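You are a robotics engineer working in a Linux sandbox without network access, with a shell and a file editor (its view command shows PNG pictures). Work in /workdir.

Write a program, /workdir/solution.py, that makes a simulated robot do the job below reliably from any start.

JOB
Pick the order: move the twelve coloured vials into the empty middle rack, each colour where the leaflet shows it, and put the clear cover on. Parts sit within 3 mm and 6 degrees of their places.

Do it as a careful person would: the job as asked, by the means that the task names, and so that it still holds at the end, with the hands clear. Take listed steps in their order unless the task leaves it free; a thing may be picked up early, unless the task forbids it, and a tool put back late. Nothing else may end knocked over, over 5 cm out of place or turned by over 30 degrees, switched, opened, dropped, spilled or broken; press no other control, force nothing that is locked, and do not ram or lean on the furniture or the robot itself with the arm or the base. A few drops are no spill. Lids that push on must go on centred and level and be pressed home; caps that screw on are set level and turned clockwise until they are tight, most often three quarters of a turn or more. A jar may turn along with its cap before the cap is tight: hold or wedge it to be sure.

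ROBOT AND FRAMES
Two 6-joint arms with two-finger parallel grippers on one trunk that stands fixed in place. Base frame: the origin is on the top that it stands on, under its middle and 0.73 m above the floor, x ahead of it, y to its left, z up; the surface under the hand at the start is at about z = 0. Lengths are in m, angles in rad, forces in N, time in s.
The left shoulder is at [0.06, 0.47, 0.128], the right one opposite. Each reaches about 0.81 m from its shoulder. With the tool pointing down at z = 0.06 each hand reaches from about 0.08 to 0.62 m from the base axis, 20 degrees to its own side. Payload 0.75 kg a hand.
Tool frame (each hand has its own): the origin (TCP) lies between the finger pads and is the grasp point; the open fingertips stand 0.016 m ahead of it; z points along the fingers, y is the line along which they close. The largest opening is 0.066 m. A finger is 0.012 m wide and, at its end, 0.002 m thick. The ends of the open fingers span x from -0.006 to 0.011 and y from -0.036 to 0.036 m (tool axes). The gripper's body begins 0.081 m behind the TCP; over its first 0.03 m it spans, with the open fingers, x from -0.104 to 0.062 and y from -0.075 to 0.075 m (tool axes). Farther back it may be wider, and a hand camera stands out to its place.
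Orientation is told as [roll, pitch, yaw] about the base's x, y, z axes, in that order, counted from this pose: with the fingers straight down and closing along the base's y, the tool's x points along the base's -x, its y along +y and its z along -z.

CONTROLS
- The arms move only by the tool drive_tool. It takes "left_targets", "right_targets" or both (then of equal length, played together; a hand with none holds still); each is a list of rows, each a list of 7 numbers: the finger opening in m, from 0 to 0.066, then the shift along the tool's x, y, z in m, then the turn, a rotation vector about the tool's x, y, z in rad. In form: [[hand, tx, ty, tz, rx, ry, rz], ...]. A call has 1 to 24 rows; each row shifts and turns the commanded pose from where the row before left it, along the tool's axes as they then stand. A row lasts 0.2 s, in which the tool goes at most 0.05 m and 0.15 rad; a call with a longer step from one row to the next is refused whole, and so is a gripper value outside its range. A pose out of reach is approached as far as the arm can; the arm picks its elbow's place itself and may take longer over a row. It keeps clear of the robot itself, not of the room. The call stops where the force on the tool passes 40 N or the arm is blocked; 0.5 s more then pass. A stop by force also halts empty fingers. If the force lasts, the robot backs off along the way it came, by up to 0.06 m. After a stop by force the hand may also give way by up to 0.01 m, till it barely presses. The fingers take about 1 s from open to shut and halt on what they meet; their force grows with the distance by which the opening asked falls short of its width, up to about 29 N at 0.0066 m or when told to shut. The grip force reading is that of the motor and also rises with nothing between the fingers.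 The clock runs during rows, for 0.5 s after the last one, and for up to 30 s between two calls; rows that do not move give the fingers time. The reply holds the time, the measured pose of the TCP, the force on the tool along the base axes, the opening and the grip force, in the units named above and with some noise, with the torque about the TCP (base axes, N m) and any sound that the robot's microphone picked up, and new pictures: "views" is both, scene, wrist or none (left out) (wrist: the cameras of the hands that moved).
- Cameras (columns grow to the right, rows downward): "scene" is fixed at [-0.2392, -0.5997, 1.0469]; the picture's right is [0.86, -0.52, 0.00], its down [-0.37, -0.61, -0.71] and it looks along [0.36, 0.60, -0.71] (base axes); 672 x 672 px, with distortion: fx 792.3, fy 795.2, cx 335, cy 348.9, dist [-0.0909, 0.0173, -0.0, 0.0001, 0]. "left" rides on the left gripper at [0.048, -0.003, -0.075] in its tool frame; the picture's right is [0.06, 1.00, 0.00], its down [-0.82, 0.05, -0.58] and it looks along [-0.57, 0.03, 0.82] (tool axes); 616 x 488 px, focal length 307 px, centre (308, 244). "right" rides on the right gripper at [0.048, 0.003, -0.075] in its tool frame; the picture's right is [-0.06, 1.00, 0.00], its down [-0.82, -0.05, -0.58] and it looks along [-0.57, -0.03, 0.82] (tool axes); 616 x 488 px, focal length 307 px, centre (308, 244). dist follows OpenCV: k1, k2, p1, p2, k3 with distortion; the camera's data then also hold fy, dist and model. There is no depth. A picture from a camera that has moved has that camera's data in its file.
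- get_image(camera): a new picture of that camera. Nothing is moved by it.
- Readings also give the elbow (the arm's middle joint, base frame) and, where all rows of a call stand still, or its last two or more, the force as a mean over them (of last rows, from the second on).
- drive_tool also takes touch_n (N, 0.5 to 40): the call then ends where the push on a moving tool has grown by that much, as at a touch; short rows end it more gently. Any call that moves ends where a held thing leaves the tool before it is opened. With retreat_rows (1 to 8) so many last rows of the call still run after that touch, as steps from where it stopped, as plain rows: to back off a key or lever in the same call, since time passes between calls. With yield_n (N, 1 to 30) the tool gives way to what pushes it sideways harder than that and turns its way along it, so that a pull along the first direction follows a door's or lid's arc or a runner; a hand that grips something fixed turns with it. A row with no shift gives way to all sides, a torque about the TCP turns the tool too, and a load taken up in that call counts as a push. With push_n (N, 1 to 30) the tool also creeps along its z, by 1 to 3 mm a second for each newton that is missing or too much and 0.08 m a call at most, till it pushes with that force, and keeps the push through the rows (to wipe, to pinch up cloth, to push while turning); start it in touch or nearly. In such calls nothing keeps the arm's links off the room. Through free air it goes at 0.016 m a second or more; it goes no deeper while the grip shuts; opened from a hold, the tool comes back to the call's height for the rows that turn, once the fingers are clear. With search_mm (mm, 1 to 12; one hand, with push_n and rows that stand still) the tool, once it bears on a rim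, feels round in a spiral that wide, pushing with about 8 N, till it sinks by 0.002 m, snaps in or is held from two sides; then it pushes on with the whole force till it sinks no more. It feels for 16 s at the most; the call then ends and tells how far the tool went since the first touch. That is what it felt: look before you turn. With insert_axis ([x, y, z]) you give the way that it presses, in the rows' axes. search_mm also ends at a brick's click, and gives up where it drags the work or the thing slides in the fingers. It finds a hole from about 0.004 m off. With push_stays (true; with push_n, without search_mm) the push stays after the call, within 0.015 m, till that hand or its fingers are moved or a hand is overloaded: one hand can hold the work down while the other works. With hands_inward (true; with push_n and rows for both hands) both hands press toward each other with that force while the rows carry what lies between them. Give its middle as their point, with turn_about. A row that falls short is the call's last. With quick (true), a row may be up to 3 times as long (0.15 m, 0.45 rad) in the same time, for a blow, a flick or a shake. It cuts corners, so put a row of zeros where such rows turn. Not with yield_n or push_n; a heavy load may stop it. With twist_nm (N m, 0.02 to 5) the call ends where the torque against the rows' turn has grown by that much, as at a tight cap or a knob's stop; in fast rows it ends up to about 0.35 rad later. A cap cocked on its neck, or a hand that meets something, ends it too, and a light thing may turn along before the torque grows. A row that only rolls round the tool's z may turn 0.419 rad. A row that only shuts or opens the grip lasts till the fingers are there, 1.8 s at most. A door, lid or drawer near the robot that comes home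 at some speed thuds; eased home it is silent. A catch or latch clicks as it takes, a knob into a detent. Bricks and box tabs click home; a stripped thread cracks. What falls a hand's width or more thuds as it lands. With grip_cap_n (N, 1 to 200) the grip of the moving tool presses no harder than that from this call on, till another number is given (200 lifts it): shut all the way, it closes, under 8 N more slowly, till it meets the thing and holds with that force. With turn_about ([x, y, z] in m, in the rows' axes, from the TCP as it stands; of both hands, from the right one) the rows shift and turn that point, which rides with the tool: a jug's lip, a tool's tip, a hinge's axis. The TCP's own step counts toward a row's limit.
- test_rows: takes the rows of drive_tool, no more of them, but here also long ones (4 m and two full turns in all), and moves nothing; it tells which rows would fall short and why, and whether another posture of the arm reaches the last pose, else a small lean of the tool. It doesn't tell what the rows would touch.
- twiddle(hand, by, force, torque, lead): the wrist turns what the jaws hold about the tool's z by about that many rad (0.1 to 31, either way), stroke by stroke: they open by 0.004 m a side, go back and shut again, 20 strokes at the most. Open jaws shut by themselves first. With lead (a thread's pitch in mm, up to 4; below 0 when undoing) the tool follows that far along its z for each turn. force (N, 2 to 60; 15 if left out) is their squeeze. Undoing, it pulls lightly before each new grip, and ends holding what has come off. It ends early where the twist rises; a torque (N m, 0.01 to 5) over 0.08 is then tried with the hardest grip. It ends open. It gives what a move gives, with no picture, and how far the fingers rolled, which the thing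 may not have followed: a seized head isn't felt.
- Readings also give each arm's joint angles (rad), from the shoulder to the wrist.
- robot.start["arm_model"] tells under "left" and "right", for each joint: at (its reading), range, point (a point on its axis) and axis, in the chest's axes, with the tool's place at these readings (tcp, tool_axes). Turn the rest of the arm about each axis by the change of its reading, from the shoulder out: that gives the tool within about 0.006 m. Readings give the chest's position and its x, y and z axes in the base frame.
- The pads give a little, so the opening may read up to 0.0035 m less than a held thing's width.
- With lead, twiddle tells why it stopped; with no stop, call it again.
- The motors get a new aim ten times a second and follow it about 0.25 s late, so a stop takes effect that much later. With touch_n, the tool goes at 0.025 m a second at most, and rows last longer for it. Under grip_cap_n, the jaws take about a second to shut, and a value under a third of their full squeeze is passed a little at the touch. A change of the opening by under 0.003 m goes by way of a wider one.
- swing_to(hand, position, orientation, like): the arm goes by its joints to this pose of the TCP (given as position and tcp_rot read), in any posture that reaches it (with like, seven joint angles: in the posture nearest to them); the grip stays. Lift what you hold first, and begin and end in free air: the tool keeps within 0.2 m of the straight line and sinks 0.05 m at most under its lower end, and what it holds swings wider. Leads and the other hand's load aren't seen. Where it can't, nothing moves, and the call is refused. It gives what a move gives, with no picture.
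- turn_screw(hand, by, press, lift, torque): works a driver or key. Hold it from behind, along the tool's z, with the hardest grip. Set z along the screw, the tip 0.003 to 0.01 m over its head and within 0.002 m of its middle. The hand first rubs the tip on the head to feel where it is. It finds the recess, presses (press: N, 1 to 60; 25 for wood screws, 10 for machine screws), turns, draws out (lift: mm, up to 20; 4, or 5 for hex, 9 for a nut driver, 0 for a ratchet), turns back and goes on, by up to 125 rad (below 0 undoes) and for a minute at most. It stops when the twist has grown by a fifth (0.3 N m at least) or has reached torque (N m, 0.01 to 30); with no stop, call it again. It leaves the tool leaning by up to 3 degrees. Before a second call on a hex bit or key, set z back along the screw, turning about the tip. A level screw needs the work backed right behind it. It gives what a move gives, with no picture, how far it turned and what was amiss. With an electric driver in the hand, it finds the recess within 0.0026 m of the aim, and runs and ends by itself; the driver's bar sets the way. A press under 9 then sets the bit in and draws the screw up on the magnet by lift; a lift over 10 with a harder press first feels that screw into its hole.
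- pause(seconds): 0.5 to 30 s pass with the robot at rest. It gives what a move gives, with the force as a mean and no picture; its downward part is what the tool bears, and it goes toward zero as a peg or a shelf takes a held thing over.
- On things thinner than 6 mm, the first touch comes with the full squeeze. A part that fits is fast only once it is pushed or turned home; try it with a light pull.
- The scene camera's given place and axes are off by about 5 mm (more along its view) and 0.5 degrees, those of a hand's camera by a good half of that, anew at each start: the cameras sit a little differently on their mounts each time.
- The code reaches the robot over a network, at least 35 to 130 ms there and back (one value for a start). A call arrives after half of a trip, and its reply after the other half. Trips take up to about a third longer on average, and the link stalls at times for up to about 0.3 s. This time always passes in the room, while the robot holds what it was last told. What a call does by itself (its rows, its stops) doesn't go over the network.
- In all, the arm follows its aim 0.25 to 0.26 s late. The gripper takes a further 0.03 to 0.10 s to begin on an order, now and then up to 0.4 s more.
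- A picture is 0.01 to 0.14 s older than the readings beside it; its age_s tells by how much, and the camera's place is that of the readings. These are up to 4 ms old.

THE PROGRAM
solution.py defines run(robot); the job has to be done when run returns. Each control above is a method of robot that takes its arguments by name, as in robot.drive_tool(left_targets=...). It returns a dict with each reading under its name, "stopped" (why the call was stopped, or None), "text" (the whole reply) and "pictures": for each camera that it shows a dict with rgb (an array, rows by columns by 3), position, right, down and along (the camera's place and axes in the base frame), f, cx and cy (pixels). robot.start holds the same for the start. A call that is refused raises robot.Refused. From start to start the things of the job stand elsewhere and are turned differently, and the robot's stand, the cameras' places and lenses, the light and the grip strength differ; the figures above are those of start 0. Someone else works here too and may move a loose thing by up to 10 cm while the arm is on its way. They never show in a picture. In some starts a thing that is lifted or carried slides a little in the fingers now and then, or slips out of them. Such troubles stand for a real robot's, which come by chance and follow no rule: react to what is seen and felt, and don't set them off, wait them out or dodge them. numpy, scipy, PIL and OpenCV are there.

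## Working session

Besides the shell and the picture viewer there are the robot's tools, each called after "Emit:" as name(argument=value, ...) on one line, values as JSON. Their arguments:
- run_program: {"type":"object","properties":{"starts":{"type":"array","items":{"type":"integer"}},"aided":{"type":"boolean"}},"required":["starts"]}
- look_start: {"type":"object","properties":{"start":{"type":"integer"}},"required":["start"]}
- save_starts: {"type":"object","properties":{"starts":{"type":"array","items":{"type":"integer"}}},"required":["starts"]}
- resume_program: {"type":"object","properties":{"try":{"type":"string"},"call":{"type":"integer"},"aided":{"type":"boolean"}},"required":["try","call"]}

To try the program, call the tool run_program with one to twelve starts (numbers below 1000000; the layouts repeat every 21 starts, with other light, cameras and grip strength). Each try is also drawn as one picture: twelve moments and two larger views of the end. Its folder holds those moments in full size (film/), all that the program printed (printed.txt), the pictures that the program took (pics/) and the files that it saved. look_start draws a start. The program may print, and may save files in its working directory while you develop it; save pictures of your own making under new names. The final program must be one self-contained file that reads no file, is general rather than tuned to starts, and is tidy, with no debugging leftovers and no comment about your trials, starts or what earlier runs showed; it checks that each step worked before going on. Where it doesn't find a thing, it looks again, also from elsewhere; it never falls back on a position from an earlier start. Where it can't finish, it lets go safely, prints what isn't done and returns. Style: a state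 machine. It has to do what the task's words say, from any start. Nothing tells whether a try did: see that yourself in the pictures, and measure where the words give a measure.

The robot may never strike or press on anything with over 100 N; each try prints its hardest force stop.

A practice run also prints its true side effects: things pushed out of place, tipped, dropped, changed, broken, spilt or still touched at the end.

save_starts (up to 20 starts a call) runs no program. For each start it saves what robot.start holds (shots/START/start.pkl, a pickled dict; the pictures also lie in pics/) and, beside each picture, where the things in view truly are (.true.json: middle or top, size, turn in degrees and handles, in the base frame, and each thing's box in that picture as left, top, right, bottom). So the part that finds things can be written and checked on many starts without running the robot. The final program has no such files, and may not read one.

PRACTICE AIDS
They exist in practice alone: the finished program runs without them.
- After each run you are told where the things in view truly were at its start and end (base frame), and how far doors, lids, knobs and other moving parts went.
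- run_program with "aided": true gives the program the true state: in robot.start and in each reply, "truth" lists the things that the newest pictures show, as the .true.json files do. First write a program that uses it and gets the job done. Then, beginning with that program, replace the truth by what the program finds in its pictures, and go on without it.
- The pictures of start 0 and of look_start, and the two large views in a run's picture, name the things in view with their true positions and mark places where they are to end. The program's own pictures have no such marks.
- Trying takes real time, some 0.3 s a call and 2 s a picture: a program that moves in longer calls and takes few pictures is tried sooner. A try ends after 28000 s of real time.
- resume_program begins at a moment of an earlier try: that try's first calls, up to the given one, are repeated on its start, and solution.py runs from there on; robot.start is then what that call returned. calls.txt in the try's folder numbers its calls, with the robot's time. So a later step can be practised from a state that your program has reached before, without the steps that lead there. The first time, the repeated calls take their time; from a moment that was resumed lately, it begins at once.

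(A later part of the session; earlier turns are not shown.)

```bash
cd /workdir && ls -la . src exp tmp runs && cat src/a_head.py src/b_view.py
```

```text
.:
total 52
drwxr-xr-x  9 agent agent 4096 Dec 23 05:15 .
drwxr-xr-x 22 root  root  4096 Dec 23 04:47 ..
-rw-r--r--  1 agent agent  967 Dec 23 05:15 dev.py
drwxr-xr-x  2 agent agent 4096 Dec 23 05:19 exp
drwxr-xr-x  2 agent agent 4096 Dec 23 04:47 pics
drwxr-xr-x  7 agent agent 4096 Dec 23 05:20 runs
drwxr-xr-x 42 agent agent 4096 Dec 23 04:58 shots
-rw-r--r--  1 agent agent 4220 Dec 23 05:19 solution.py
drwxr-xr-x  2 agent agent 4096 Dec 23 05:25 src
drwxr-xr-x  3 agent agent 4096 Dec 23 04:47 start0
drwxr-xr-x  2 agent agent 4096 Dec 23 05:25 tmp
-rw-r--r--  1 agent agent  555 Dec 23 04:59 tools.py

exp:
total 28
drwxr-xr-x 2 agent agent 4096 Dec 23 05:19 .
drwxr-xr-x 9 agent agent 4096 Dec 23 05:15 ..
-rw-r--r-- 1 agent agent 1872 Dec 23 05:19 base.py
-rw-r--r-- 1 agent agent 1971 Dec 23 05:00 e1.py
-rw-r--r-- 1 agent agent 2105 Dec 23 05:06 e2.py
-rw-r--r-- 1 agent agent 1272 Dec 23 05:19 e3.py
-rw-r--r-- 1 agent agent 1076 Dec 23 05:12 kin.py

runs:
total 28
drwxr-xr-x 7 agent agent 4096 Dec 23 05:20 .
drwxr-xr-x 9 agent agent 4096 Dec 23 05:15 ..
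drwxr-xr-x 4 agent agent 4096 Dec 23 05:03 003_start0
drwxr-xr-x 4 agent agent 4096 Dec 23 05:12 004_start3
drwxr-xr-x 4 agent agent 4096 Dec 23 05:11 004_start6
drwxr-xr-x 4 agent agent 4096 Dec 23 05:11 004_start9
drwxr-xr-x 4 agent agent 4096 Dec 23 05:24 005_start3

src:
total 44
drwxr-xr-x 2 agent agent  4096 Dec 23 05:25 .
drwxr-xr-x 9 agent agent  4096 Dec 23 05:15 ..
-rw-r--r-- 1 agent agent  2450 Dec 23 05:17 a_head.py
-rw-r--r-- 1 agent agent 12595 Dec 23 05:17 b_view.py
-rw-r--r-- 1 agent agent 13377 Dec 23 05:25 c_arm.py

tmp:
total 529888
drwxr-xr-x 2 agent agent      4096 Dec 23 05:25 .
drwxr-xr-x 9 agent agent      4096 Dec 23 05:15 ..
-rw-r--r-- 1 agent agent   1163207 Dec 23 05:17 a.png
-rw-r--r-- 1 agent agent   1917783 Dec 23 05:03 b.png
-rw-r--r-- 1 agent agent      1054 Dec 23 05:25 ekf.py
-rw-r--r-- 1 agent agent      4254 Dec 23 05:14 fingerfit.py
-rw-r--r-- 1 agent agent      2569 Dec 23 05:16 geo.py
-rw-r--r-- 1 agent agent      2395 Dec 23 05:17 kinfit.py
-rw-r--r-- 1 agent agent       795 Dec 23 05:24 lag.py
-rw-r--r-- 1 agent agent     28422 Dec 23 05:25 lib.py
-rw-r--r-- 1 agent agent 174268093 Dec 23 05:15 loc.pkl
-rw-r--r-- 1 agent agent      1598 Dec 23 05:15 loc1.py
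-rw-r--r-- 1 agent agent 174269695 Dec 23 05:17 loc2.pkl
-rw-r--r-- 1 agent agent 174318404 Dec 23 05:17 loc3.pkl
-rw-r--r-- 1 agent agent   4180632 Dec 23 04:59 m0.png
-rw-r--r-- 1 agent agent   4125469 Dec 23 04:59 m12.png
-rw-r--r-- 1 agent agent   4102129 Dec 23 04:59 m18.png
-rw-r--r-- 1 agent agent   4163204 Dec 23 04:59 m6.png
-rw-r--r-- 1 agent agent      6853 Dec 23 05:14 mounts.pkl
-rw-r--r-- 1 agent agent      1091 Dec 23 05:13 rect.py
import itertools
from dataclasses import dataclass, field

import cv2
import numpy as np
from scipy.optimize import linear_sum_assignment
from scipy.spatial.transform import Rotation

# ----------------------------------------------------------------------------------------------
# Sizes (m). The world frame is the picking board's: origin on the table under the middle rack,
# x towards the leaflet, z up.
# ----------------------------------------------------------------------------------------------
UP = np.array([0.0, 0.0, 1.0])
BOARD_HALF, BOARD_TOP = np.array([0.135, 0.310]), 0.008
MAT_HALF = np.array([0.130, 0.305])
LABEL_CENTRE, LABEL_HALF = np.array([-0.0658, 0.0]), np.array([0.0066, 0.0352])
RACKS = np.array([[0.0, 0.0], [0.06, 0.20], [-0.06, 0.20], [0.06, -0.20]])  # the middle one first
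RACK_HALF, RACK_LEDGE = np.array([0.0427, 0.0637]), 0.025
DECK_HALF, RACK_TOP = np.array([0.0387, 0.0598]), 0.033
WELL_GRID = np.array([[x, y] for x in (0.027, 0.0, -0.027) for y in (0.045, 0.015, -0.015, -0.045)])
WELLS = (RACKS[:, None] + WELL_GRID).reshape(-1, 2)  # 0..11: the middle rack, A1 to C4
WELL_HALF, WELL_CHAMFER, WELL_FLOOR = 0.0063, 0.0015, 0.011
VIAL_LENGTH, CAP_LENGTH, CAP_RADIUS, TUBE_RADIUS = 0.048, 0.012, 0.0065, 0.0058


def unit(v):
    return v / (np.linalg.norm(v, axis=-1, keepdims=True) + 1e-12)


def turn(rotvec):
    return Rotation.from_rotvec(rotvec).as_matrix()


def rotvec(matrix):
    return Rotation.from_matrix(matrix).as_rotvec()


def rot_z(angle):
    return turn(np.multiply.outer(angle, UP))


def rot_y(angle):
    return turn(np.multiply.outer(angle, [0.0, 1.0, 0.0]))


@dataclass
class Pose:
    """A rigid placement: position p and axes R (as columns)."""
    p: np.ndarray
    R: np.ndarray

    def __matmul__(self, other):
        return Pose(self.p + self.R @ other.p, self.R @ other.R)

    def inverse(self):
        return Pose(-self.R.T @ self.p, self.R.T)

    def apply(self, points):
        return np.asarray(points) @ self.R.T + self.p

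    def local(self, points):
        return (np.asarray(points) - self.p) @ self.R

    def shifted(self, shift):
        return Pose(self.p + shift, self.R)

    def nudged(self, step):
        """Shifted by step[:3] and turned on the spot by step[3:], both in the outer axes."""
        return Pose(self.p + step[:3], turn(step[3:]) @ self.R)

    def step_to(self, other):
        return np.r_[other.p - self.p, rotvec(other.R @ self.R.T)]


# ----------------------------------------------------------------------------------------------
# Pictures and edges
# ----------------------------------------------------------------------------------------------
def sample(image, uv):
    """The image's values at pixel positions of any shape (..., 2)."""
    flat = np.ascontiguousarray(uv, np.float32).reshape(-1, 2)
    count = len(flat)
    flat = np.concatenate([flat, np.zeros((1024 - count % 1024, 2), np.float32)])
    values = cv2.remap(image, flat.reshape(-1, 1024, 2), None, cv2.INTER_LINEAR,
                       borderMode=cv2.BORDER_REPLICATE)
    return values.reshape(-1, *image.shape[2:])[:count].reshape(uv.shape[:-1] + image.shape[2:])


class View:
    """A picture, its lens and the camera's pose."""

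    def __init__(self, picture):
        self.rgb = np.asarray(picture["rgb"], np.uint8)
        self.focal = np.array([picture["f"], picture.get("fy", picture["f"])], float)
        self.centre = np.array([picture["cx"], picture["cy"]]) - 0.5
        self.radial = np.asarray(picture.get("dist", (0.0, 0.0)), float)[:2]
        axes = np.stack([picture["right"], picture["down"], picture["along"]], axis=1)
        self.pose = Pose(np.array(picture["position"], float), turn(rotvec(axes)))
        self.free = np.ones(self.rgb.shape[:2], np.uint8)  # 0 where the hand hides the scene
        self.located = False

    def project(self, points, pose=None):
        x = (pose or self.pose).local(points)
        flat = x[..., :2] / np.maximum(x[..., 2:], 1e-3)
        r2 = np.minimum((flat ** 2).sum(-1, keepdims=True), 2.0)
        return flat * (1 + self.radial[0] * r2 + self.radial[1] * r2 ** 2) * self.focal + self.centre

    def ray(self, uv):
        flat = (np.asarray(uv, float) - self.centre) / self.focal
        r2 = (flat ** 2).sum(-1, keepdims=True)
        flat = flat / (1 + self.radial[0] * r2 + self.radial[1] * r2 ** 2)
        return unit(np.concatenate([flat, np.ones_like(r2)], -1)) @ self.pose.R.T

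    def on_level(self, uv, height):
        ray = self.ray(uv)
        return self.pose.p + ray * (height - self.pose.p[2]) / np.minimum(ray[..., 2:], -1e-3)

    def shows(self, uv, margin=3):
        rows, columns = self.free.shape
        inside = (uv >= margin).all(-1) & (uv[..., 0] < columns - margin) & (uv[..., 1] < rows - margin)
        at = np.clip(uv, 0, (columns - 1, rows - 1)).astype(int)
        return inside & (self.free[at[..., 1], at[..., 0]] > 0)

    def hide(self, points, margin):
        """Marks what lies behind a convex body as hidden."""
        hull = cv2.convexHull(np.clip(self.project(points), -3000, 3000).astype(np.int32))
        cv2.fillConvexPoly(self.free, hull, 0)
        cv2.polylines(self.free, [hull], True, 0, 2 * margin + 1)

    def pixel_jacobian(self, points):
        """How the points' pixels move as the camera is nudged: (n, 2, 6)."""
        base = self.project(points)
        return np.stack([self.project(points, self.pose.nudged(1e-6 * e)) - base for e in np.eye(6)], -1) / 1e-6


def log_colour(rgb):
    return np.log(np.asarray(rgb, np.float32) + 14.0)


def blueness(rgb):
    log = log_colour(rgb)
    return log[..., 2] - np.maximum(log[..., 1], log[..., 0])


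def greenness(rgb):
    return log_colour(rgb) @ np.float32([-0.5, 1.0, -0.5])


def edge_profiles(image, a, b, normal, reach, along=5):
    """Values across each pixel segment a-b, from -reach to reach along its normal."""
    middle = a[:, None] + np.linspace(0.1, 0.9, along)[:, None] * (b - a)[:, None]
    grid = middle[:, None] + np.arange(-reach, reach + 1)[:, None, None] * normal[:, None, None]
    return sample(image, grid).mean(2)


def peak_offsets(strength, sharp):
    """Per row, the best peak of strength: its sub-pixel offset from the middle (by sharp) and height."""
    rows = np.arange(len(strength))
    at = strength[:, 2:-2].argmax(1) + 2
    height = strength[rows, at]
    at += sharp[rows[:, None], at[:, None] + [-1, 0, 1]].argmax(1) - 1
    left, top, right = (sharp[rows, at + k] for k in (-1, 0, 1))
    fine = np.clip(0.5 * (left - right) / np.minimum(left - 2 * top + right, -1e-6), -0.7, 0.7)
    return at + fine - (strength.shape[1] - 1) / 2, height


def outward_normals(a, b, outside):
    direction = unit(b - a)
    normal = np.stack([-direction[:, 1], direction[:, 0]], 1)
    return normal * np.sign(((outside - a) * normal).sum(1, keepdims=True))


def robust_step(jacobian, offsets, weights, information, pull, scale):
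    """Least squares jacobian @ step = offsets that ignores outliers, drawn towards pull by a prior."""
    step = np.zeros(jacobian.shape[1])
    for width in (3 * scale, 2 * scale, scale, scale):
        w = weights / (1 + ((offsets - jacobian @ step) / width) ** 2) ** 2
        gained = jacobian.T * w @ jacobian
        step = np.linalg.solve(gained + information, jacobian.T @ (w * offsets) + information @ pull)
    return step, gained


# ----------------------------------------------------------------------------------------------
# Where a camera is, from the edges of the racks and the board
# ----------------------------------------------------------------------------------------------
OUTLINE, WELL_RIM, MAT_EDGE, LABEL_EDGE = ALL_EDGES = range(4)
SIDES = ((0, 1), (0, -1), (1, 1), (1, -1))  # axis and sign of a rectangle's sides


def board_edges(eye):
    """Short pieces of the edges seen from eye: both ends, a point outside, and the kind."""
    pieces = []

    def add(centre, axis, sign, out, height, half, count, kind):
        piece = np.zeros((count, 10))
        cuts = np.linspace(-half, half, count + 1) + centre[1 - axis]
        piece[:, [axis, 3 + axis, 6 + axis]] = centre[axis] + sign * np.array([out, out, out + 0.003])
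        piece[:, [1 - axis, 4 - axis, 7 - axis]] = np.stack([cuts[:-1], cuts[1:], cuts[:-1]], 1)
        piece[:, [2, 5, 8, 9]] = height, height, height, kind
        pieces.append(piece)

    for axis, sign in SIDES:
        def bearing(centre, out, height):
            return (out - sign * (eye[axis] - centre[axis])) / (eye[2] - height)

        for centre in RACKS:
            out, height, half = max(
                (DECK_HALF[axis], RACK_TOP - 0.0003, DECK_HALF[1 - axis] - 0.003),
                (RACK_HALF[axis], RACK_LEDGE, DECK_HALF[1 - axis] - 0.003),
                (RACK_HALF[axis], BOARD_TOP, RACK_HALF[1 - axis] - 0.024),
                key=lambda edge: bearing(centre, edge[0], edge[1]))
            add(centre, axis, sign, out, height, half, round(half / 0.005), OUTLINE)
        for centre in WELLS:
            out, height = min((WELL_HALF, RACK_TOP - WELL_CHAMFER), (WELL_HALF + WELL_CHAMFER, RACK_TOP),
                              key=lambda edge: bearing(centre, *edge))
            add(centre, axis, sign, out, height, 0.0055, 1, WELL_RIM)
        add((0, 0), axis, sign, MAT_HALF[axis], BOARD_TOP + 0.0003, MAT_HALF[1 - axis] - 0.008,
            round(MAT_HALF[1 - axis] / 0.01), MAT_EDGE)
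        add(LABEL_CENTRE, axis, sign, LABEL_HALF[axis], BOARD_TOP, LABEL_HALF[1 - axis] - 0.001,
            round(LABEL_HALF[1 - axis] / 0.006), LABEL_EDGE)
    pieces = np.concatenate(pieces)
    return pieces[:, 0:3], pieces[:, 3:6], pieces[:, 6:9], pieces[:, 9].astype(int)


def edge_strengths(colours, kind):
    """How much each step along the colour profiles looks like an edge of its kind, and its sharp form."""
    def fall(values, gap):
        padded = np.pad(values, ((0, 0), (gap, gap)), "edge")
        return padded[:, :-2 * gap] - padded[:, 2 * gap:]

    blue, green, light = blueness(colours), greenness(colours), log_colour(colours[..., 2])
    inside, outside = np.roll(blue, 2, axis=1), np.roll(blue, -2, axis=1)
    warm = log_colour(colours[..., 0]) - light
    plain_blue = colours[..., 2] - colours[..., 1]
    strengths = (fall(blue, 1) / 0.3 * np.clip((inside - 0.15) / 0.2, 0, 1) * np.clip((0.6 - outside) / 0.2, 0, 1),
                 -fall(light, 1) / 0.4 * np.clip((outside - 0.2) / 0.2, 0, 1) * np.clip((inside - 0.25) / 0.2, 0, 1),
                 fall(green, 1) / 0.1 * np.clip((np.roll(green, 2, axis=1) - 0.03) / 0.05, 0, 1),
                 fall(warm, 1) / 0.3 * np.clip((np.roll(warm, 2, axis=1) - 0.15) / 0.2, 0, 1))
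    sharps = (fall(plain_blue, 1), -fall(colours[..., 2], 1), fall(colours @ [-0.5, 1.0, -0.5], 1),
              fall(colours[..., 0] - colours[..., 2], 1))
    return np.choose(kind[:, None], strengths), np.choose(kind[:, None], sharps)


def behind_vials(eye, points, vials):
    """Whether the points are hidden from eye by the upright vials at (x, y, top)."""
    hidden = np.zeros(len(points), bool)
    for x, y, top in vials:
        far = (eye[:2] - points[:, :2]) * np.clip((top - points[:, 2:]) / (eye[2] - points[:, 2:]), 0, 1)
        to = np.array([x, y]) - points[:, :2]
        share = np.clip((to * far).sum(1) / ((far ** 2).sum(1) + 1e-12), 0, 1)
        hidden |= np.linalg.norm(to - share[:, None] * far, axis=1) < CAP_RADIUS + 0.001
    return hidden


def measure_edges(view, image, reach, vials, kinds):
    a3, b3, outside, kind = board_edges(view.pose.p)
    a, b, middle = view.project(a3), view.project(b3), (a3 + b3) / 2
    normal = outward_normals(a, b, view.project(outside))
    use = np.isin(kind, kinds) & (view.pose.local(middle)[:, 2] > 0.03) & (np.linalg.norm(b - a, axis=1) > 4)
    for end, side in itertools.product((a, b), (-3, 3)):
        use &= view.shows(end + side * normal, 1)
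    use[use] = ~behind_vials(view.pose.p, middle[use], vials)
    colours = edge_profiles(image, a[use], b[use], normal[use], reach + 2)
    strength, sharp = edge_strengths(colours, kind[use])
    jacobian = np.einsum("ni,nij->nj", normal[use], view.pixel_jacobian(middle[use]))
    return strength, sharp, jacobian, kind[use], middle[use]


def locate_camera(view, spread, vials=()):
    """Corrects view.pose, given as off by the covariance spread. Returns the information gained or None."""
    guess, image = view.pose, view.rgb.astype(np.float32)
    information = np.linalg.inv(spread)
    strength, _, jacobian, _, _ = measure_edges(view, image, 2, vials, ALL_EDGES)
    if len(jacobian) < 10:
        return None
    reach = int(np.clip(3 * np.percentile(np.sqrt(((jacobian @ spread) * jacobian).sum(1)), 80), 6, 70))
    kinds = (OUTLINE, MAT_EDGE, LABEL_EDGE) if reach > 14 else ALL_EDGES
    strength, _, jacobian, _, _ = measure_edges(view, image, reach, vials, kinds)
    view.pose = view.pose.nudged(best_nudge(np.clip(strength, 0, 1), jacobian, spread))
    for reach, scale in ((8, 3.0), (5, 1.5), (3, 0.9), (3, 0.7)):
        strength, sharp, jacobian, kind, middle = measure_edges(view, image, reach, vials, ALL_EDGES)
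        near = 1 - 0.5 * np.linspace(-1, 1, strength.shape[1]) ** 2
        offsets, height = peak_offsets(np.minimum(strength, 1 + 0.1 * strength) * near, sharp)
        weights = np.clip(2 * height - 0.5, 0, 1) * np.where(kind == MAT_EDGE, 0.5, 1.5)
        step, gained = robust_step(jacobian, offsets, weights, information, view.pose.step_to(guess), scale)
        view.pose = view.pose.nudged(step)
    agree = (weights > 0.2) & (np.abs(offsets - jacobian @ step) < 1.0)
    view.debug = (middle, kind, offsets - jacobian @ step, weights, agree)
    view.located = bool(agree.sum() >= 10 and agree.mean() > 0.3)
    if not view.located:
        view.pose = guess
    return gained if view.located else None


def best_nudge(strength, jacobian, spread):
    """The step, likely under spread, that puts most edges on strong places: a random search that narrows."""
    if len(strength) == 0:
        return np.zeros(len(spread))
    rng, root = np.random.default_rng(0), np.linalg.cholesky(spread)
    moves, rows = jacobian @ root, np.arange(len(strength))
    half = strength.shape[1] // 2
    pool, blur = np.zeros((1, len(spread))), max(half / 9, 1.2)
    scatter = np.eye(len(spread))
    while blur > 1:
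        wide = cv2.GaussianBlur(cv2.dilate(strength.astype(np.float32), np.ones((1, int(blur) * 2 + 1))), (0, 1), blur / 2)
        wide[:, [0, -1]] = 0.1
        tries = np.repeat(pool, 3000 // len(pool), axis=0)
        tries = np.concatenate([pool, tries + rng.standard_normal(tries.shape) @ scatter.T])
        at = np.clip(np.rint(tries @ moves.T).astype(int) + half, 0, 2 * half)
        score = wide[rows, at].sum(1) - 0.3 * (tries ** 2).sum(1)
        pool = tries[np.argsort(-score)[:30]]
        scatter = np.linalg.cholesky(np.linalg.inv(
            moves.T @ moves / (len(moves) * (0.4 * blur) ** 2) + 4 * np.eye(len(spread))))
        blur *= 0.7
    return root @ pool[0]
```

```bash
cd /workdir && cat src/c_arm.py dev.py tools.py
```

```text
# ----------------------------------------------------------------------------------------------
# An arm: its kinematics, their calibration from the pictures, and its moves
# ----------------------------------------------------------------------------------------------
TOOL_DOWN = np.diag([-1.0, 1.0, -1.0])
UPPER_ARM, FOREARM, HAND, ELBOW_SET = 0.30594, 0.3, 0.1997, 0.1974
JOINT_LOW = np.array([-2.9, -1.0, 0.30, -1.5, 0.30, -2.85])
JOINT_HIGH = np.array([2.9, 1.36, 2.65, 1.5, 2.12, 2.85])
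JOINT_SLACK = np.array([0.0025, 0.0095, 0.004, 0.0025, 0.003, 0.003])  # half the dead band that friction makes
FINGERTIP = np.array([0.0033, 0.0, 0.016])  # the middle between the fingertips, in the tool frame
WIDE_OPEN = 0.066
# Doubt about: the board's place (6), joint zeros (6), joint sag (5), the tool on the wrist (6).
CALIBRATION_DOUBT = np.r_[0.008, 0.008, 0.001, 0.002, 0.002, 0.02, 0.025, 0.015, 0.025, 0.06, 0.03, 0.05,
                          [0.01] * 5, [0.001] * 3, [0.005] * 3]
LOCAL_DOUBT = np.r_[[0.0006] * 3, [0.003] * 3]


class Trouble(Exception):
    """A step did not work; the state machine decides how to go on."""


def finger_section(depth, opening, side):
    """The four corners of a finger's cross-section at some depth behind its tip (tool frame)."""
    inner, outer = opening / 2 + 0.103 * depth, opening / 2 + 0.002 + 0.428 * depth
    return np.array([[x, side * y, FINGERTIP[2] - depth]
                     for x in (0.0082 + 0.203 * depth, -0.0016 - 0.367 * depth) for y in (inner, outer)])


def forward(q):
    """Position and axes of the tool, and the elbow, relative to the shoulder; q is (..., 6)."""
    upper = rot_z(q[..., 0]) @ rot_y(q[..., 1])
    fore = upper @ rot_y(q[..., 2])
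    axes = fore @ rot_z(q[..., 3]) @ rot_y(q[..., 4]) @ rot_z(q[..., 5])
    elbow = upper[..., 2] * UPPER_ARM
    return elbow + fore[..., 2] * FOREARM + axes[..., 2] * HAND, axes, elbow


def backward(position, axes):
    """Joint angles for a tool pose relative to the shoulder; a stretched elbow where it is out of reach."""
    wrist = position - axes[..., 2] * HAND
    waist = np.arctan2(wrist[..., 1], wrist[..., 0])
    elbow = np.arccos(np.clip(((wrist ** 2).sum(-1) - UPPER_ARM ** 2 - FOREARM ** 2) / (2 * UPPER_ARM * FOREARM), -1, 1))
    shoulder = (np.arctan2(np.hypot(wrist[..., 0], wrist[..., 1]), wrist[..., 2])
                - np.arctan2(FOREARM * np.sin(elbow), UPPER_ARM + FOREARM * np.cos(elbow)))
    m = np.swapaxes(rot_z(waist) @ rot_y(shoulder + elbow), -1, -2) @ axes
    return np.stack([waist, shoulder, elbow, np.arctan2(m[..., 1, 2], m[..., 0, 2]),
                     np.arccos(np.clip(m[..., 2, 2], -1, 1)), np.arctan2(m[..., 2, 1], -m[..., 2, 0])], -1)


def joint_margin(q):
    return np.minimum(q - JOINT_LOW, JOINT_HIGH - q).min(-1)


def joint_errors(calibration, q):
    """How far the joints truly are from their readings: a zero each, and sag under gravity."""
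    slope = q[..., 1] + q[..., 2]
    sag = calibration[12:17]
    errors = np.zeros(q.shape) + calibration[6:12]
    errors[..., 1] += sag[0] * np.sin(q[..., 1]) + sag[1] * np.sin(slope)
    errors[..., 2] += sag[2] * np.sin(slope)
    errors[..., 3] += sag[3] * np.sin(slope) * np.sin(q[..., 3]) * np.sin(q[..., 4])
    errors[..., 4] += sag[4] * (np.cos(slope) * np.sin(q[..., 4]) + np.sin(slope) * np.cos(q[..., 3]) * np.cos(q[..., 4]))
    return errors


class Arm:
    def __init__(self, robot, side):
        self.robot, self.side = robot, side
        self.shoulder = np.array(robot.start["chest position"]) + robot.start["arm_model"][side]["point"][1]
        self.base = Pose(np.zeros(3), np.eye(3))  # the robot's base in the world
        self.calibration = np.zeros(len(CALIBRATION_DOUBT))
        self.doubt = np.diag(CALIBRATION_DOUBT ** 2)
        self.local = np.zeros(6)  # what the calibration missed at the last picture
        self.read(robot.start)
        self.command, self.slack, self.opening = self.q.copy(), np.zeros(6), WIDE_OPEN
        self.mount = self.reading.inverse() @ View(robot.start["pictures"][side]).pose

    def read(self, reply):
        self.reply = reply
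        axes = Rotation.from_euler("xyz", reply[f"{self.side}_tcp_rot"]).as_matrix() @ TOOL_DOWN
        self.reading = Pose(np.array(reply[f"{self.side}_position"], float), axes)
        self.q = backward(self.reading.p - self.shoulder, axes)
        self.width = reply[f"{self.side}_opening"]

    # -- where the tool truly is --------------------------------------------------------------
    def frames(self, calibration=None):
        """The shoulder in the world, and the tool on the wrist."""
        x = self.calibration if calibration is None else calibration
        return (Pose(x[:3], turn(x[3:6])) @ self.base @ Pose(self.shoulder, np.eye(3)),
                Pose(x[17:20], turn(x[20:23])))

    def modelled(self, q, calibration=None):
        x = self.calibration if calibration is None else calibration
        shoulder, on_wrist = self.frames(x)
        return shoulder @ Pose(*forward(q + joint_errors(x, q))[:2]) @ on_wrist

    @property
    def tool(self):
        return self.modelled(self.q).nudged(self.local)

    def joints_for(self, position, axes):
        """The readings at which the tool truly has these poses (one or many)."""
        shoulder, on_wrist = self.frames()
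        axes = turn(-self.local[3:]) @ axes @ on_wrist.R.T
        true = backward(shoulder.local(position - self.local[:3] - axes @ on_wrist.p), shoulder.R.T @ axes)
        return true - joint_errors(self.calibration, true - joint_errors(self.calibration, true))

    def links(self, q):
        """Tool positions, tool axes and elbows in the world for many readings."""
        shoulder, _ = self.frames()
        position, axes, elbow = forward(q + joint_errors(self.calibration, q))
        return shoulder.apply(position), shoulder.R @ axes, shoulder.apply(elbow)

    # -- seeing -------------------------------------------------------------------------------
    def picture(self):
        """The hand camera's view (from the last reply if that holds one) with the fingers masked."""
        picture = self.reply["pictures"].get(self.side) if self.reply.get("pictures") else None
        view = View(picture or self.robot.get_image(camera=self.side)["pictures"][self.side])
        self.reply = {}
        view.pose = self.mount
        for side in (-1, 1):
            view.hide(np.concatenate([finger_section(d, self.width, side) for d in (0, 0.058)]), 3)
            view.hide([[x, side * (self.width / 2 + y), z] for y in (0.006, 0.037)
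                       for x, z in ((0.024, -0.042), (0.027, -0.05), (0.024, -0.06), (-0.03, -0.066))], 3)
        view.pose, view.arm, view.q = self.tool @ self.mount, self, self.q
        return view

    def locate(self, view, vials):
        """Corrects the view by the board's edges, and the calibration by the view."""
        tool = self.modelled(view.q)
        jacobian = np.stack([tool.step_to(self.modelled(view.q, self.calibration + 1e-6 * e)) / 1e-6
                             for e in np.eye(len(self.calibration))], 1)
        spread = jacobian @ self.doubt @ jacobian.T + np.diag(LOCAL_DOUBT ** 2)
        lever = np.eye(6)
        lever[:3, 3:] = np.cross(np.eye(3), tool.R @ self.mount.p).T
        view.pose = tool @ self.mount
        gained = locate_camera(view, lever @ spread @ lever.T, vials)
        self.local = np.zeros(6)
        if gained is None:
            return False
        true = view.pose @ self.mount.inverse()
        left = np.linalg.inv(np.linalg.inv(spread) + lever.T @ gained @ lever / 2)
        gain = self.doubt @ jacobian.T @ np.linalg.inv(spread)
        view.innovation = tool.step_to(true)
        self.calibration = self.calibration + gain @ tool.step_to(true)
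        self.doubt = self.doubt - gain @ (spread - left) @ gain.T + np.diag((0.004 * CALIBRATION_DOUBT) ** 2)
        self.local = self.modelled(view.q).step_to(true)
        return True

    def calibrate_mount(self, views):
        """Finds how the camera sits on the hand from the open fingers' edges in some of its pictures."""
        light = np.sort([view.rgb.max(2) for view in views], axis=0)[-2].astype(np.float32)
        view, given = views[0], self.mount
        kept, pieces = view.pose, []
        for side in (-1, 1):
            tip, middle, root = (finger_section(d, self.width, side) for d in (0, 0.03, 0.045))
            for a, b, out, count in ((tip[0], tip[2], (0, -side, 0), 2), (tip[2], root[2], (0, -side, 0), 10),
                                     (tip[1], middle[1], (1, side, 0), 10)):
                cuts = a + np.linspace(0.12, 0.9, count + 1)[:, None] * (b - a)
                pieces.append(np.stack([cuts[:-1], cuts[1:], cuts[:-1] + 0.002 * np.array(out)], 1))
        pieces = np.concatenate(pieces)
        spread = np.diag(np.r_[[0.003] * 3, [0.004] * 3] ** 2)
        view.pose = given
        for reach, scale in ((50, None), (8, 2.0), (4, 0.8), (4, 0.5)):
            a, b, outside = (view.project(pieces[:, k]) for k in range(3))
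            normal = outward_normals(a, b, outside)
            values = edge_profiles(light, a, b, normal, reach)
            before, after = values[:, :-2], values[:, 2:]
            strength = np.log((after + 10) / (before + 10)) * (np.roll(before, 2, axis=1) < 90)
            jacobian = np.einsum("ni,nij->nj", normal, view.pixel_jacobian(pieces[:, :2].mean(1)))
            if scale is None:
                step = best_nudge(np.clip(strength, 0, 1), jacobian, spread)
            else:
                offsets, height = peak_offsets(strength, after - before)
                step, _ = robust_step(jacobian, offsets, 4.0 * (height > 0.4), np.linalg.inv(spread),
                                      view.pose.step_to(given), scale)
            view.pose = view.pose.nudged(step)
        fitted, view.pose = view.pose, kept
        if ((height > 0.4) & (np.abs(offsets) < 1)).mean() < 0.5:
            return False
        self.mount = fitted
        return True

    # -- moving -------------------------------------------------------------------------------
    def follow(self, path, look=False, **options):
        """Drives through the joint readings in path, one row each, taking up the joints' slack on the way."""
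        rows, start, at, slack = [], self.q, self.q, self.slack
        before = first = self.command
        pose = Pose(*forward(before)[:2])
        for k, q in enumerate(path):
            ahead = path[min(k + 2, len(path) - 1)] - at
            share = np.clip(np.abs(ahead) / (0.5 * JOINT_SLACK), 0, 1) ** 2
            slack, at = slack + share * (np.sign(ahead) * JOINT_SLACK - slack), q
            aim = first + q - start + slack - self.slack
            whole = pose.step_to(Pose(*forward(aim)[:2]))
            parts = int(max(np.linalg.norm(whole[:3]) / 0.045, np.linalg.norm(whole[3:]) / 0.14)) + 1
            for part in range(1, parts + 1):
                after = Pose(*forward(before + (aim - before) * part / parts)[:2])
                step, pose = pose.inverse() @ after, after
                rows.append([float(v) for v in (self.opening, *step.p, *rotvec(step.R))])
            before = aim
        rows += [[float(self.opening)] + [0.0] * 6] * look
        stopped = None
        for k in range(0, len(rows), 24):
            views = "wrist" if look and k + 24 >= len(rows) else "none"
            reply = self.robot.drive_tool(**{f"{self.side}_targets": rows[k:k + 24]}, views=views, **options)
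            self.read(reply)
            stopped = reply["stopped"] or ("out of reach" if "out of reach" in reply["text"] else None)
            if stopped:
                self.command, self.slack = self.q.copy(), np.zeros(6)
                return stopped
        short = np.abs(self.q - start).max() < 0.1
        self.command = before
        self.slack = np.clip(slack + short * (path[-1] - self.q), -JOINT_SLACK, JOINT_SLACK)
        return stopped

    def line(self, target, pace=0.012):
        """Joint readings along the straight way from the tool's pose to target."""
        start = self.tool
        step = start.step_to(target)
        count = int(max(np.linalg.norm(step[:3]) / pace, np.linalg.norm(step[3:]) / 0.08)) + 1
        shares = np.arange(1, count + 1)[:, None] / count
        path = self.joints_for(start.p + shares * step[:3], turn(shares * step[3:]) @ start.R)
        if joint_margin(path).min() < -0.07:
            raise Trouble("the arm cannot reach along that line")
        return path

    def move(self, target, pace=0.012, look=False, **options):
        return self.follow(self.line(target, pace), look, **options)

    def settle(self, target, sideways=0.0005, height=0.0015, tries=6, point=FINGERTIP):
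        """Moves until a point of the tool rests near enough to its place in target."""
        for _ in range(tries):
            miss = target.apply(point) - self.tool.apply(point)
            if (np.hypot(*miss[:2]) < sideways and abs(miss[2]) < height
                    and np.linalg.norm(self.tool.step_to(target)[3:]) < 0.025):
                return True
            if self.move(target):
                raise Trouble("the hand met something")
        return False

    def grip(self, opening, look=False, **options):
        self.opening = opening
        self.follow(self.q[None], look, **options)
import glob,pickle,json,sys,time
def load(*extra):
    src=''.join(open(f).read() for f in sorted(glob.glob('/workdir/src/*.py')))
    open('/workdir/tmp/lib.py','w').write(src)
    sys.path.insert(0,'/workdir/tmp')
load()
from lib import *
from tools import montage
np.set_printoptions(precision=2,suppress=True,linewidth=200)
def board_true(st):
    T=json.load(open(f'/workdir/shots/{st%21}/pics/000_scene.true.json'))['things']
    b=[t['centre'] for t in T if t['name'].startswith('black') and abs(t['centre'][2]-0.035)<0.001]
    b=max(b,key=lambda c:c[0]); return np.array([b[0]-0.06,b[1]-0.245,0])
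def draw_loc(v,s=1):
    im=cv2.resize(v.rgb[...,::-1],None,fx=s,fy=s,interpolation=cv2.INTER_CUBIC).copy()
    if hasattr(v,'debug'):
        m,k,o,w,a=v.debug
        for uv,ok,ww in zip(v.project(m),a,w):
            cv2.circle(im,tuple(np.rint((uv+.5)*s-.5).astype(int).tolist()),2,(0,255,0) if ok else (0,0,255) if ww>.2 else (255,0,255),-1)
    return im
import cv2, numpy as np, pickle, json
def montage(imgs, cols, scale=1.0, labels=None):
    imgs=[cv2.resize(i,None,fx=scale,fy=scale,interpolation=cv2.INTER_AREA if scale<1 else cv2.INTER_CUBIC) for i in imgs]
    h=max(i.shape[0] for i in imgs); w=max(i.shape[1] for i in imgs)
    rows=(len(imgs)+cols-1)//cols
    M=np.zeros((rows*h,cols*w,3),np.uint8)
    for k,i in enumerate(imgs):
        y,x=k//cols*h,k%cols*w
        M[y:y+i.shape[0],x:x+i.shape[1]]=i
        if labels: cv2.putText(M,str(labels[k]),(x+4,y+18),0,0.6,(0,255,255),2)
    return M
```

```bash
cd /workdir && cat exp/base.py exp/e3.py && cat shots/0/pics/000_scene.true.json | head -c 6000; ls runs/005_start3; rm -f tmp/loc.pkl tmp/loc2.pkl tmp/loc3.pkl
```

```text
import numpy as np, pickle, time, os
from scipy.spatial.transform import Rotation as Rot
R0=np.diag([-1.,1,-1])
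def rpy2R(r): return Rot.from_euler('xyz',r).as_matrix()@R0
LOG=[]
class Arm:
    def __init__(s,robot,side):
        s.robot=robot; s.side=side; s.upd(robot.start); s.cp=s.p.copy(); s.cR=s.R.copy(); s.g=0.066
    def upd(s,r):
        s.r=r; s.p=np.array(r[s.side+'_position']); s.R=rpy2R(r[s.side+'_tcp_rot'])
    def rows(s,p,R,step=0.03,rstep=0.12,n=None):
        p=np.array(p,float)
        rv=Rot.from_matrix(s.cR.T@R).as_rotvec()
        if n is None: n=max(1,int(np.ceil(max(np.linalg.norm(p-s.cp)/step,np.linalg.norm(rv)/rstep))))
        rows=[];Rc=s.cR.copy();d=(p-s.cp)/n
        for i in range(n):
            rows.append([s.g]+list(map(float,Rc.T@d))+list(map(float,rv/n))); Rc=Rc@Rot.from_rotvec(rv/n).as_matrix()
        s.cp=p; s.cR=R.copy()
        return rows
    def drive(s,rows,views='none',tag='',**k):
        while rows:
            a,rows=rows[:24],rows[24:]
            t=time.time()
            r=s.robot.drive_tool(**{s.side+'_targets':a},views=views if not rows else 'none',**k)
            s.upd(r)
        e=s.p-s.cp; er=Rot.from_matrix(s.R@s.cR.T).as_rotvec()
        0 and print(tag,s.side[0],'t=%.1f'%r['time'],'cmd',np.round(s.cp*1000,1),'err',np.round(e*1000,1),np.round(np.degrees(er),1),'F',r[s.side+'_wrist_force'],'op',r[s.side+'_opening'],r[s.side+'_grip_force'],r['stopped'],'(%.1fs)'%(time.time()-t))
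        LOG.append(dict(tag=tag,side=s.side,cp=s.cp.copy(),cR=s.cR.copy(),r=r))
        return r
    def go(s,p,rpy=None,views='none',tag='',hold=0,R=None,step=0.03,n=None,**k):
        if R is None: R=s.cR if rpy is None else rpy2R(rpy)
        return s.drive(s.rows(p,R,step=step,n=n)+[[s.g,0,0,0,0,0,0]]*hold,views,tag,**k)
def save(robot):
    pickle.dump(dict(start=robot.start,log=LOG),open('log.pkl','wb'))
def goq(A,q,tag='',hold=0,n=1,**k):
    q0=ik(A.side,A.cp,A.cR)
    while True:
        P=[fk(A.side,q0+(q-q0)*i/n) for i in range(n+1)]
        if all(np.linalg.norm(a[0]-b[0])<0.04 and Rot.from_matrix(a[1].T@b[1]).magnitude()<0.14 for a,b in zip(P,P[1:])): break
        n+=1
    rows=[]
    for p,R in P[1:]: rows+=A.rows(p,R,n=1)
    return A.drive(rows+[[A.g,0,0,0,0,0,0]]*hold,'none',tag,**k)
def run(robot):
    L=Arm(robot,'left'); R=Arm(robot,'right'); A=L
    try:
        R.go([0.25,-0.4,0.25],[0,0,0],tag='park')
        q=ik(A.side,np.array([0.33,0.05,0.15]),Rz(-0.6)@Ry(-0.2)@R0); goq(A,q,tag='lag0')
        for j,stp in ((0,.002),(1,.004),(2,.004),(4,.004)):
            for k in list(range(1,13))+list(range(11,-1,-1)):
                goq(A,q+np.eye(6)[j]*stp*k,tag='j%d'%j)
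        for n in (1,4,10):
            for k in range(3):
                for dz in (0.03,0.01,0,-0.01,-0.02):
                    A.go([0.33,0.05,0.15+dz],tag='z%d'%n,n=n)
        for k in range(2):
            for dz in (0.03,0.01,0,-0.01,-0.02):
                A.go([0.33,0.05,0.15+dz],tag='touch',touch_n=30)
        for k in range(2):
            for dz in (0.03,0.01,0,-0.01,-0.02):
                A.go([0.33,0.05,0.15+dz],tag='hold',hold=4,n=2)
    finally: save(robot)
{"time_s": 0.0, "things": [{"name": "red capped vial", "centre": [0.433, 0.291, 0.024], "size": [0.013, 0.013, 0.048], "yaw": -55.0, "tilt": 0, "foot_top_z": [0.0, 0.048], "box": [397, 314, 405, 336]}, {"name": "black capped vial", "centre": [0.35, 0.335, 0.035], "size": [0.013, 0.013, 0.048], "yaw": -76.0, "tilt": 0, "foot_top_z": [0.011, 0.059], "box": [348, 312, 355, 327]}, {"name": "green capped vial", "centre": [0.449, 0.23, 0.006], "size": [0.013, 0.013, 0.048], "yaw": 87.0, "tilt": 89, "foot_top_z": [-0.002, 0.015], "box": [413, 344, 437, 355]}, {"name": "yellow capped vial", "centre": [0.323, 0.275, 0.035], "size": [0.013, 0.013, 0.048], "yaw": -68.0, "tilt": 0, "foot_top_z": [0.011, 0.059], "box": [352, 335, 360, 351]}, {"name": "yellow capped vial", "centre": [0.257, 0.335, 0.035], "size": [0.013, 0.013, 0.048], "yaw": -139.0, "tilt": 0, "foot_top_z": [0.011, 0.059], "box": [304, 329, 312, 345]}, {"name": "green capped vial", "centre": [0.131, 0.345, 0.006], "size": [0.013, 0.013, 0.048], "yaw": -92.0, "tilt": 89, "foot_top_z": [-0.003, 0.016], "box": [233, 367, 259, 382]}, {"name": "red capped vial", "centre": [0.18, 0.414, 0.024], "size": [0.013, 0.013, 0.048], "yaw": 42.0, "tilt": 0, "foot_top_z": [0.0, 0.048], "box": [248, 324, 257, 346]}, {"name": "black capped vial", "centre": [0.203,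 0.245, 0.035], "size": [0.013, 0.013, 0.048], "yaw": -88.0, "tilt": 0, "foot_top_z": [0.011, 0.059], "box": [303, 370, 311, 388]}, {"name": "black capped vial", "centre": [0.375, -0.032, 0.032], "size": [0.013, 0.013, 0.048], "yaw": -75.0, "tilt": 0, "foot_top_z": [0.008, 0.056], "box": [479, 438, 484, 454]}, {"name": "red capped vial", "centre": [0.363, -0.187, 0.032], "size": [0.013, 0.013, 0.048], "yaw": 175.0, "tilt": 0, "foot_top_z": [0.008, 0.056]}, {"name": "green capped vial", "centre": [0.309, 0.0, 0.032], "size": [0.013, 0.013, 0.048], "yaw": 124.0, "tilt": 0, "foot_top_z": [0.008, 0.056], "box": [434, 441, 445, 464]}, {"name": "yellow capped vial", "centre": [0.386, 0.019, 0.032], "size": [0.013, 0.013, 0.048], "yaw": 111.0, "tilt": 0, "foot_top_z": [0.008, 0.056], "box": [464, 414, 475, 437]}, {"name": "clear rack cover", "centre": [0.2, -0.083, 0.038], "size": [0.128, 0.086, 0.059], "yaw": -29.0, "tilt": 0, "foot_top_z": [0.008, 0.067], "box": [369, 489, 461, 555]}, {"name": "white capped vial", "centre": [0.35, -0.065, 0.035], "size": [0.013, 0.013, 0.048], "yaw": -94.0, "tilt": 0, "foot_top_z": [0.011, 0.059]}, {"name": "white capped vial", "centre": [0.323, -0.095, 0.035], "size": [0.013, 0.013, 0.048], "yaw": -132.0, "tilt": 0, "foot_top_z": [0.011, 0.059]}, {"name": "white capped vial", "centre": [0.377, -0.065, 0.035], "size": [0.013, 0.013, 0.048], "yaw": -35.0, "tilt": 0, "foot_top_z": [0.011, 0.059]}]}calls.txt
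film
film.png
log.pkl
pics
printed.txt
solution.py
```

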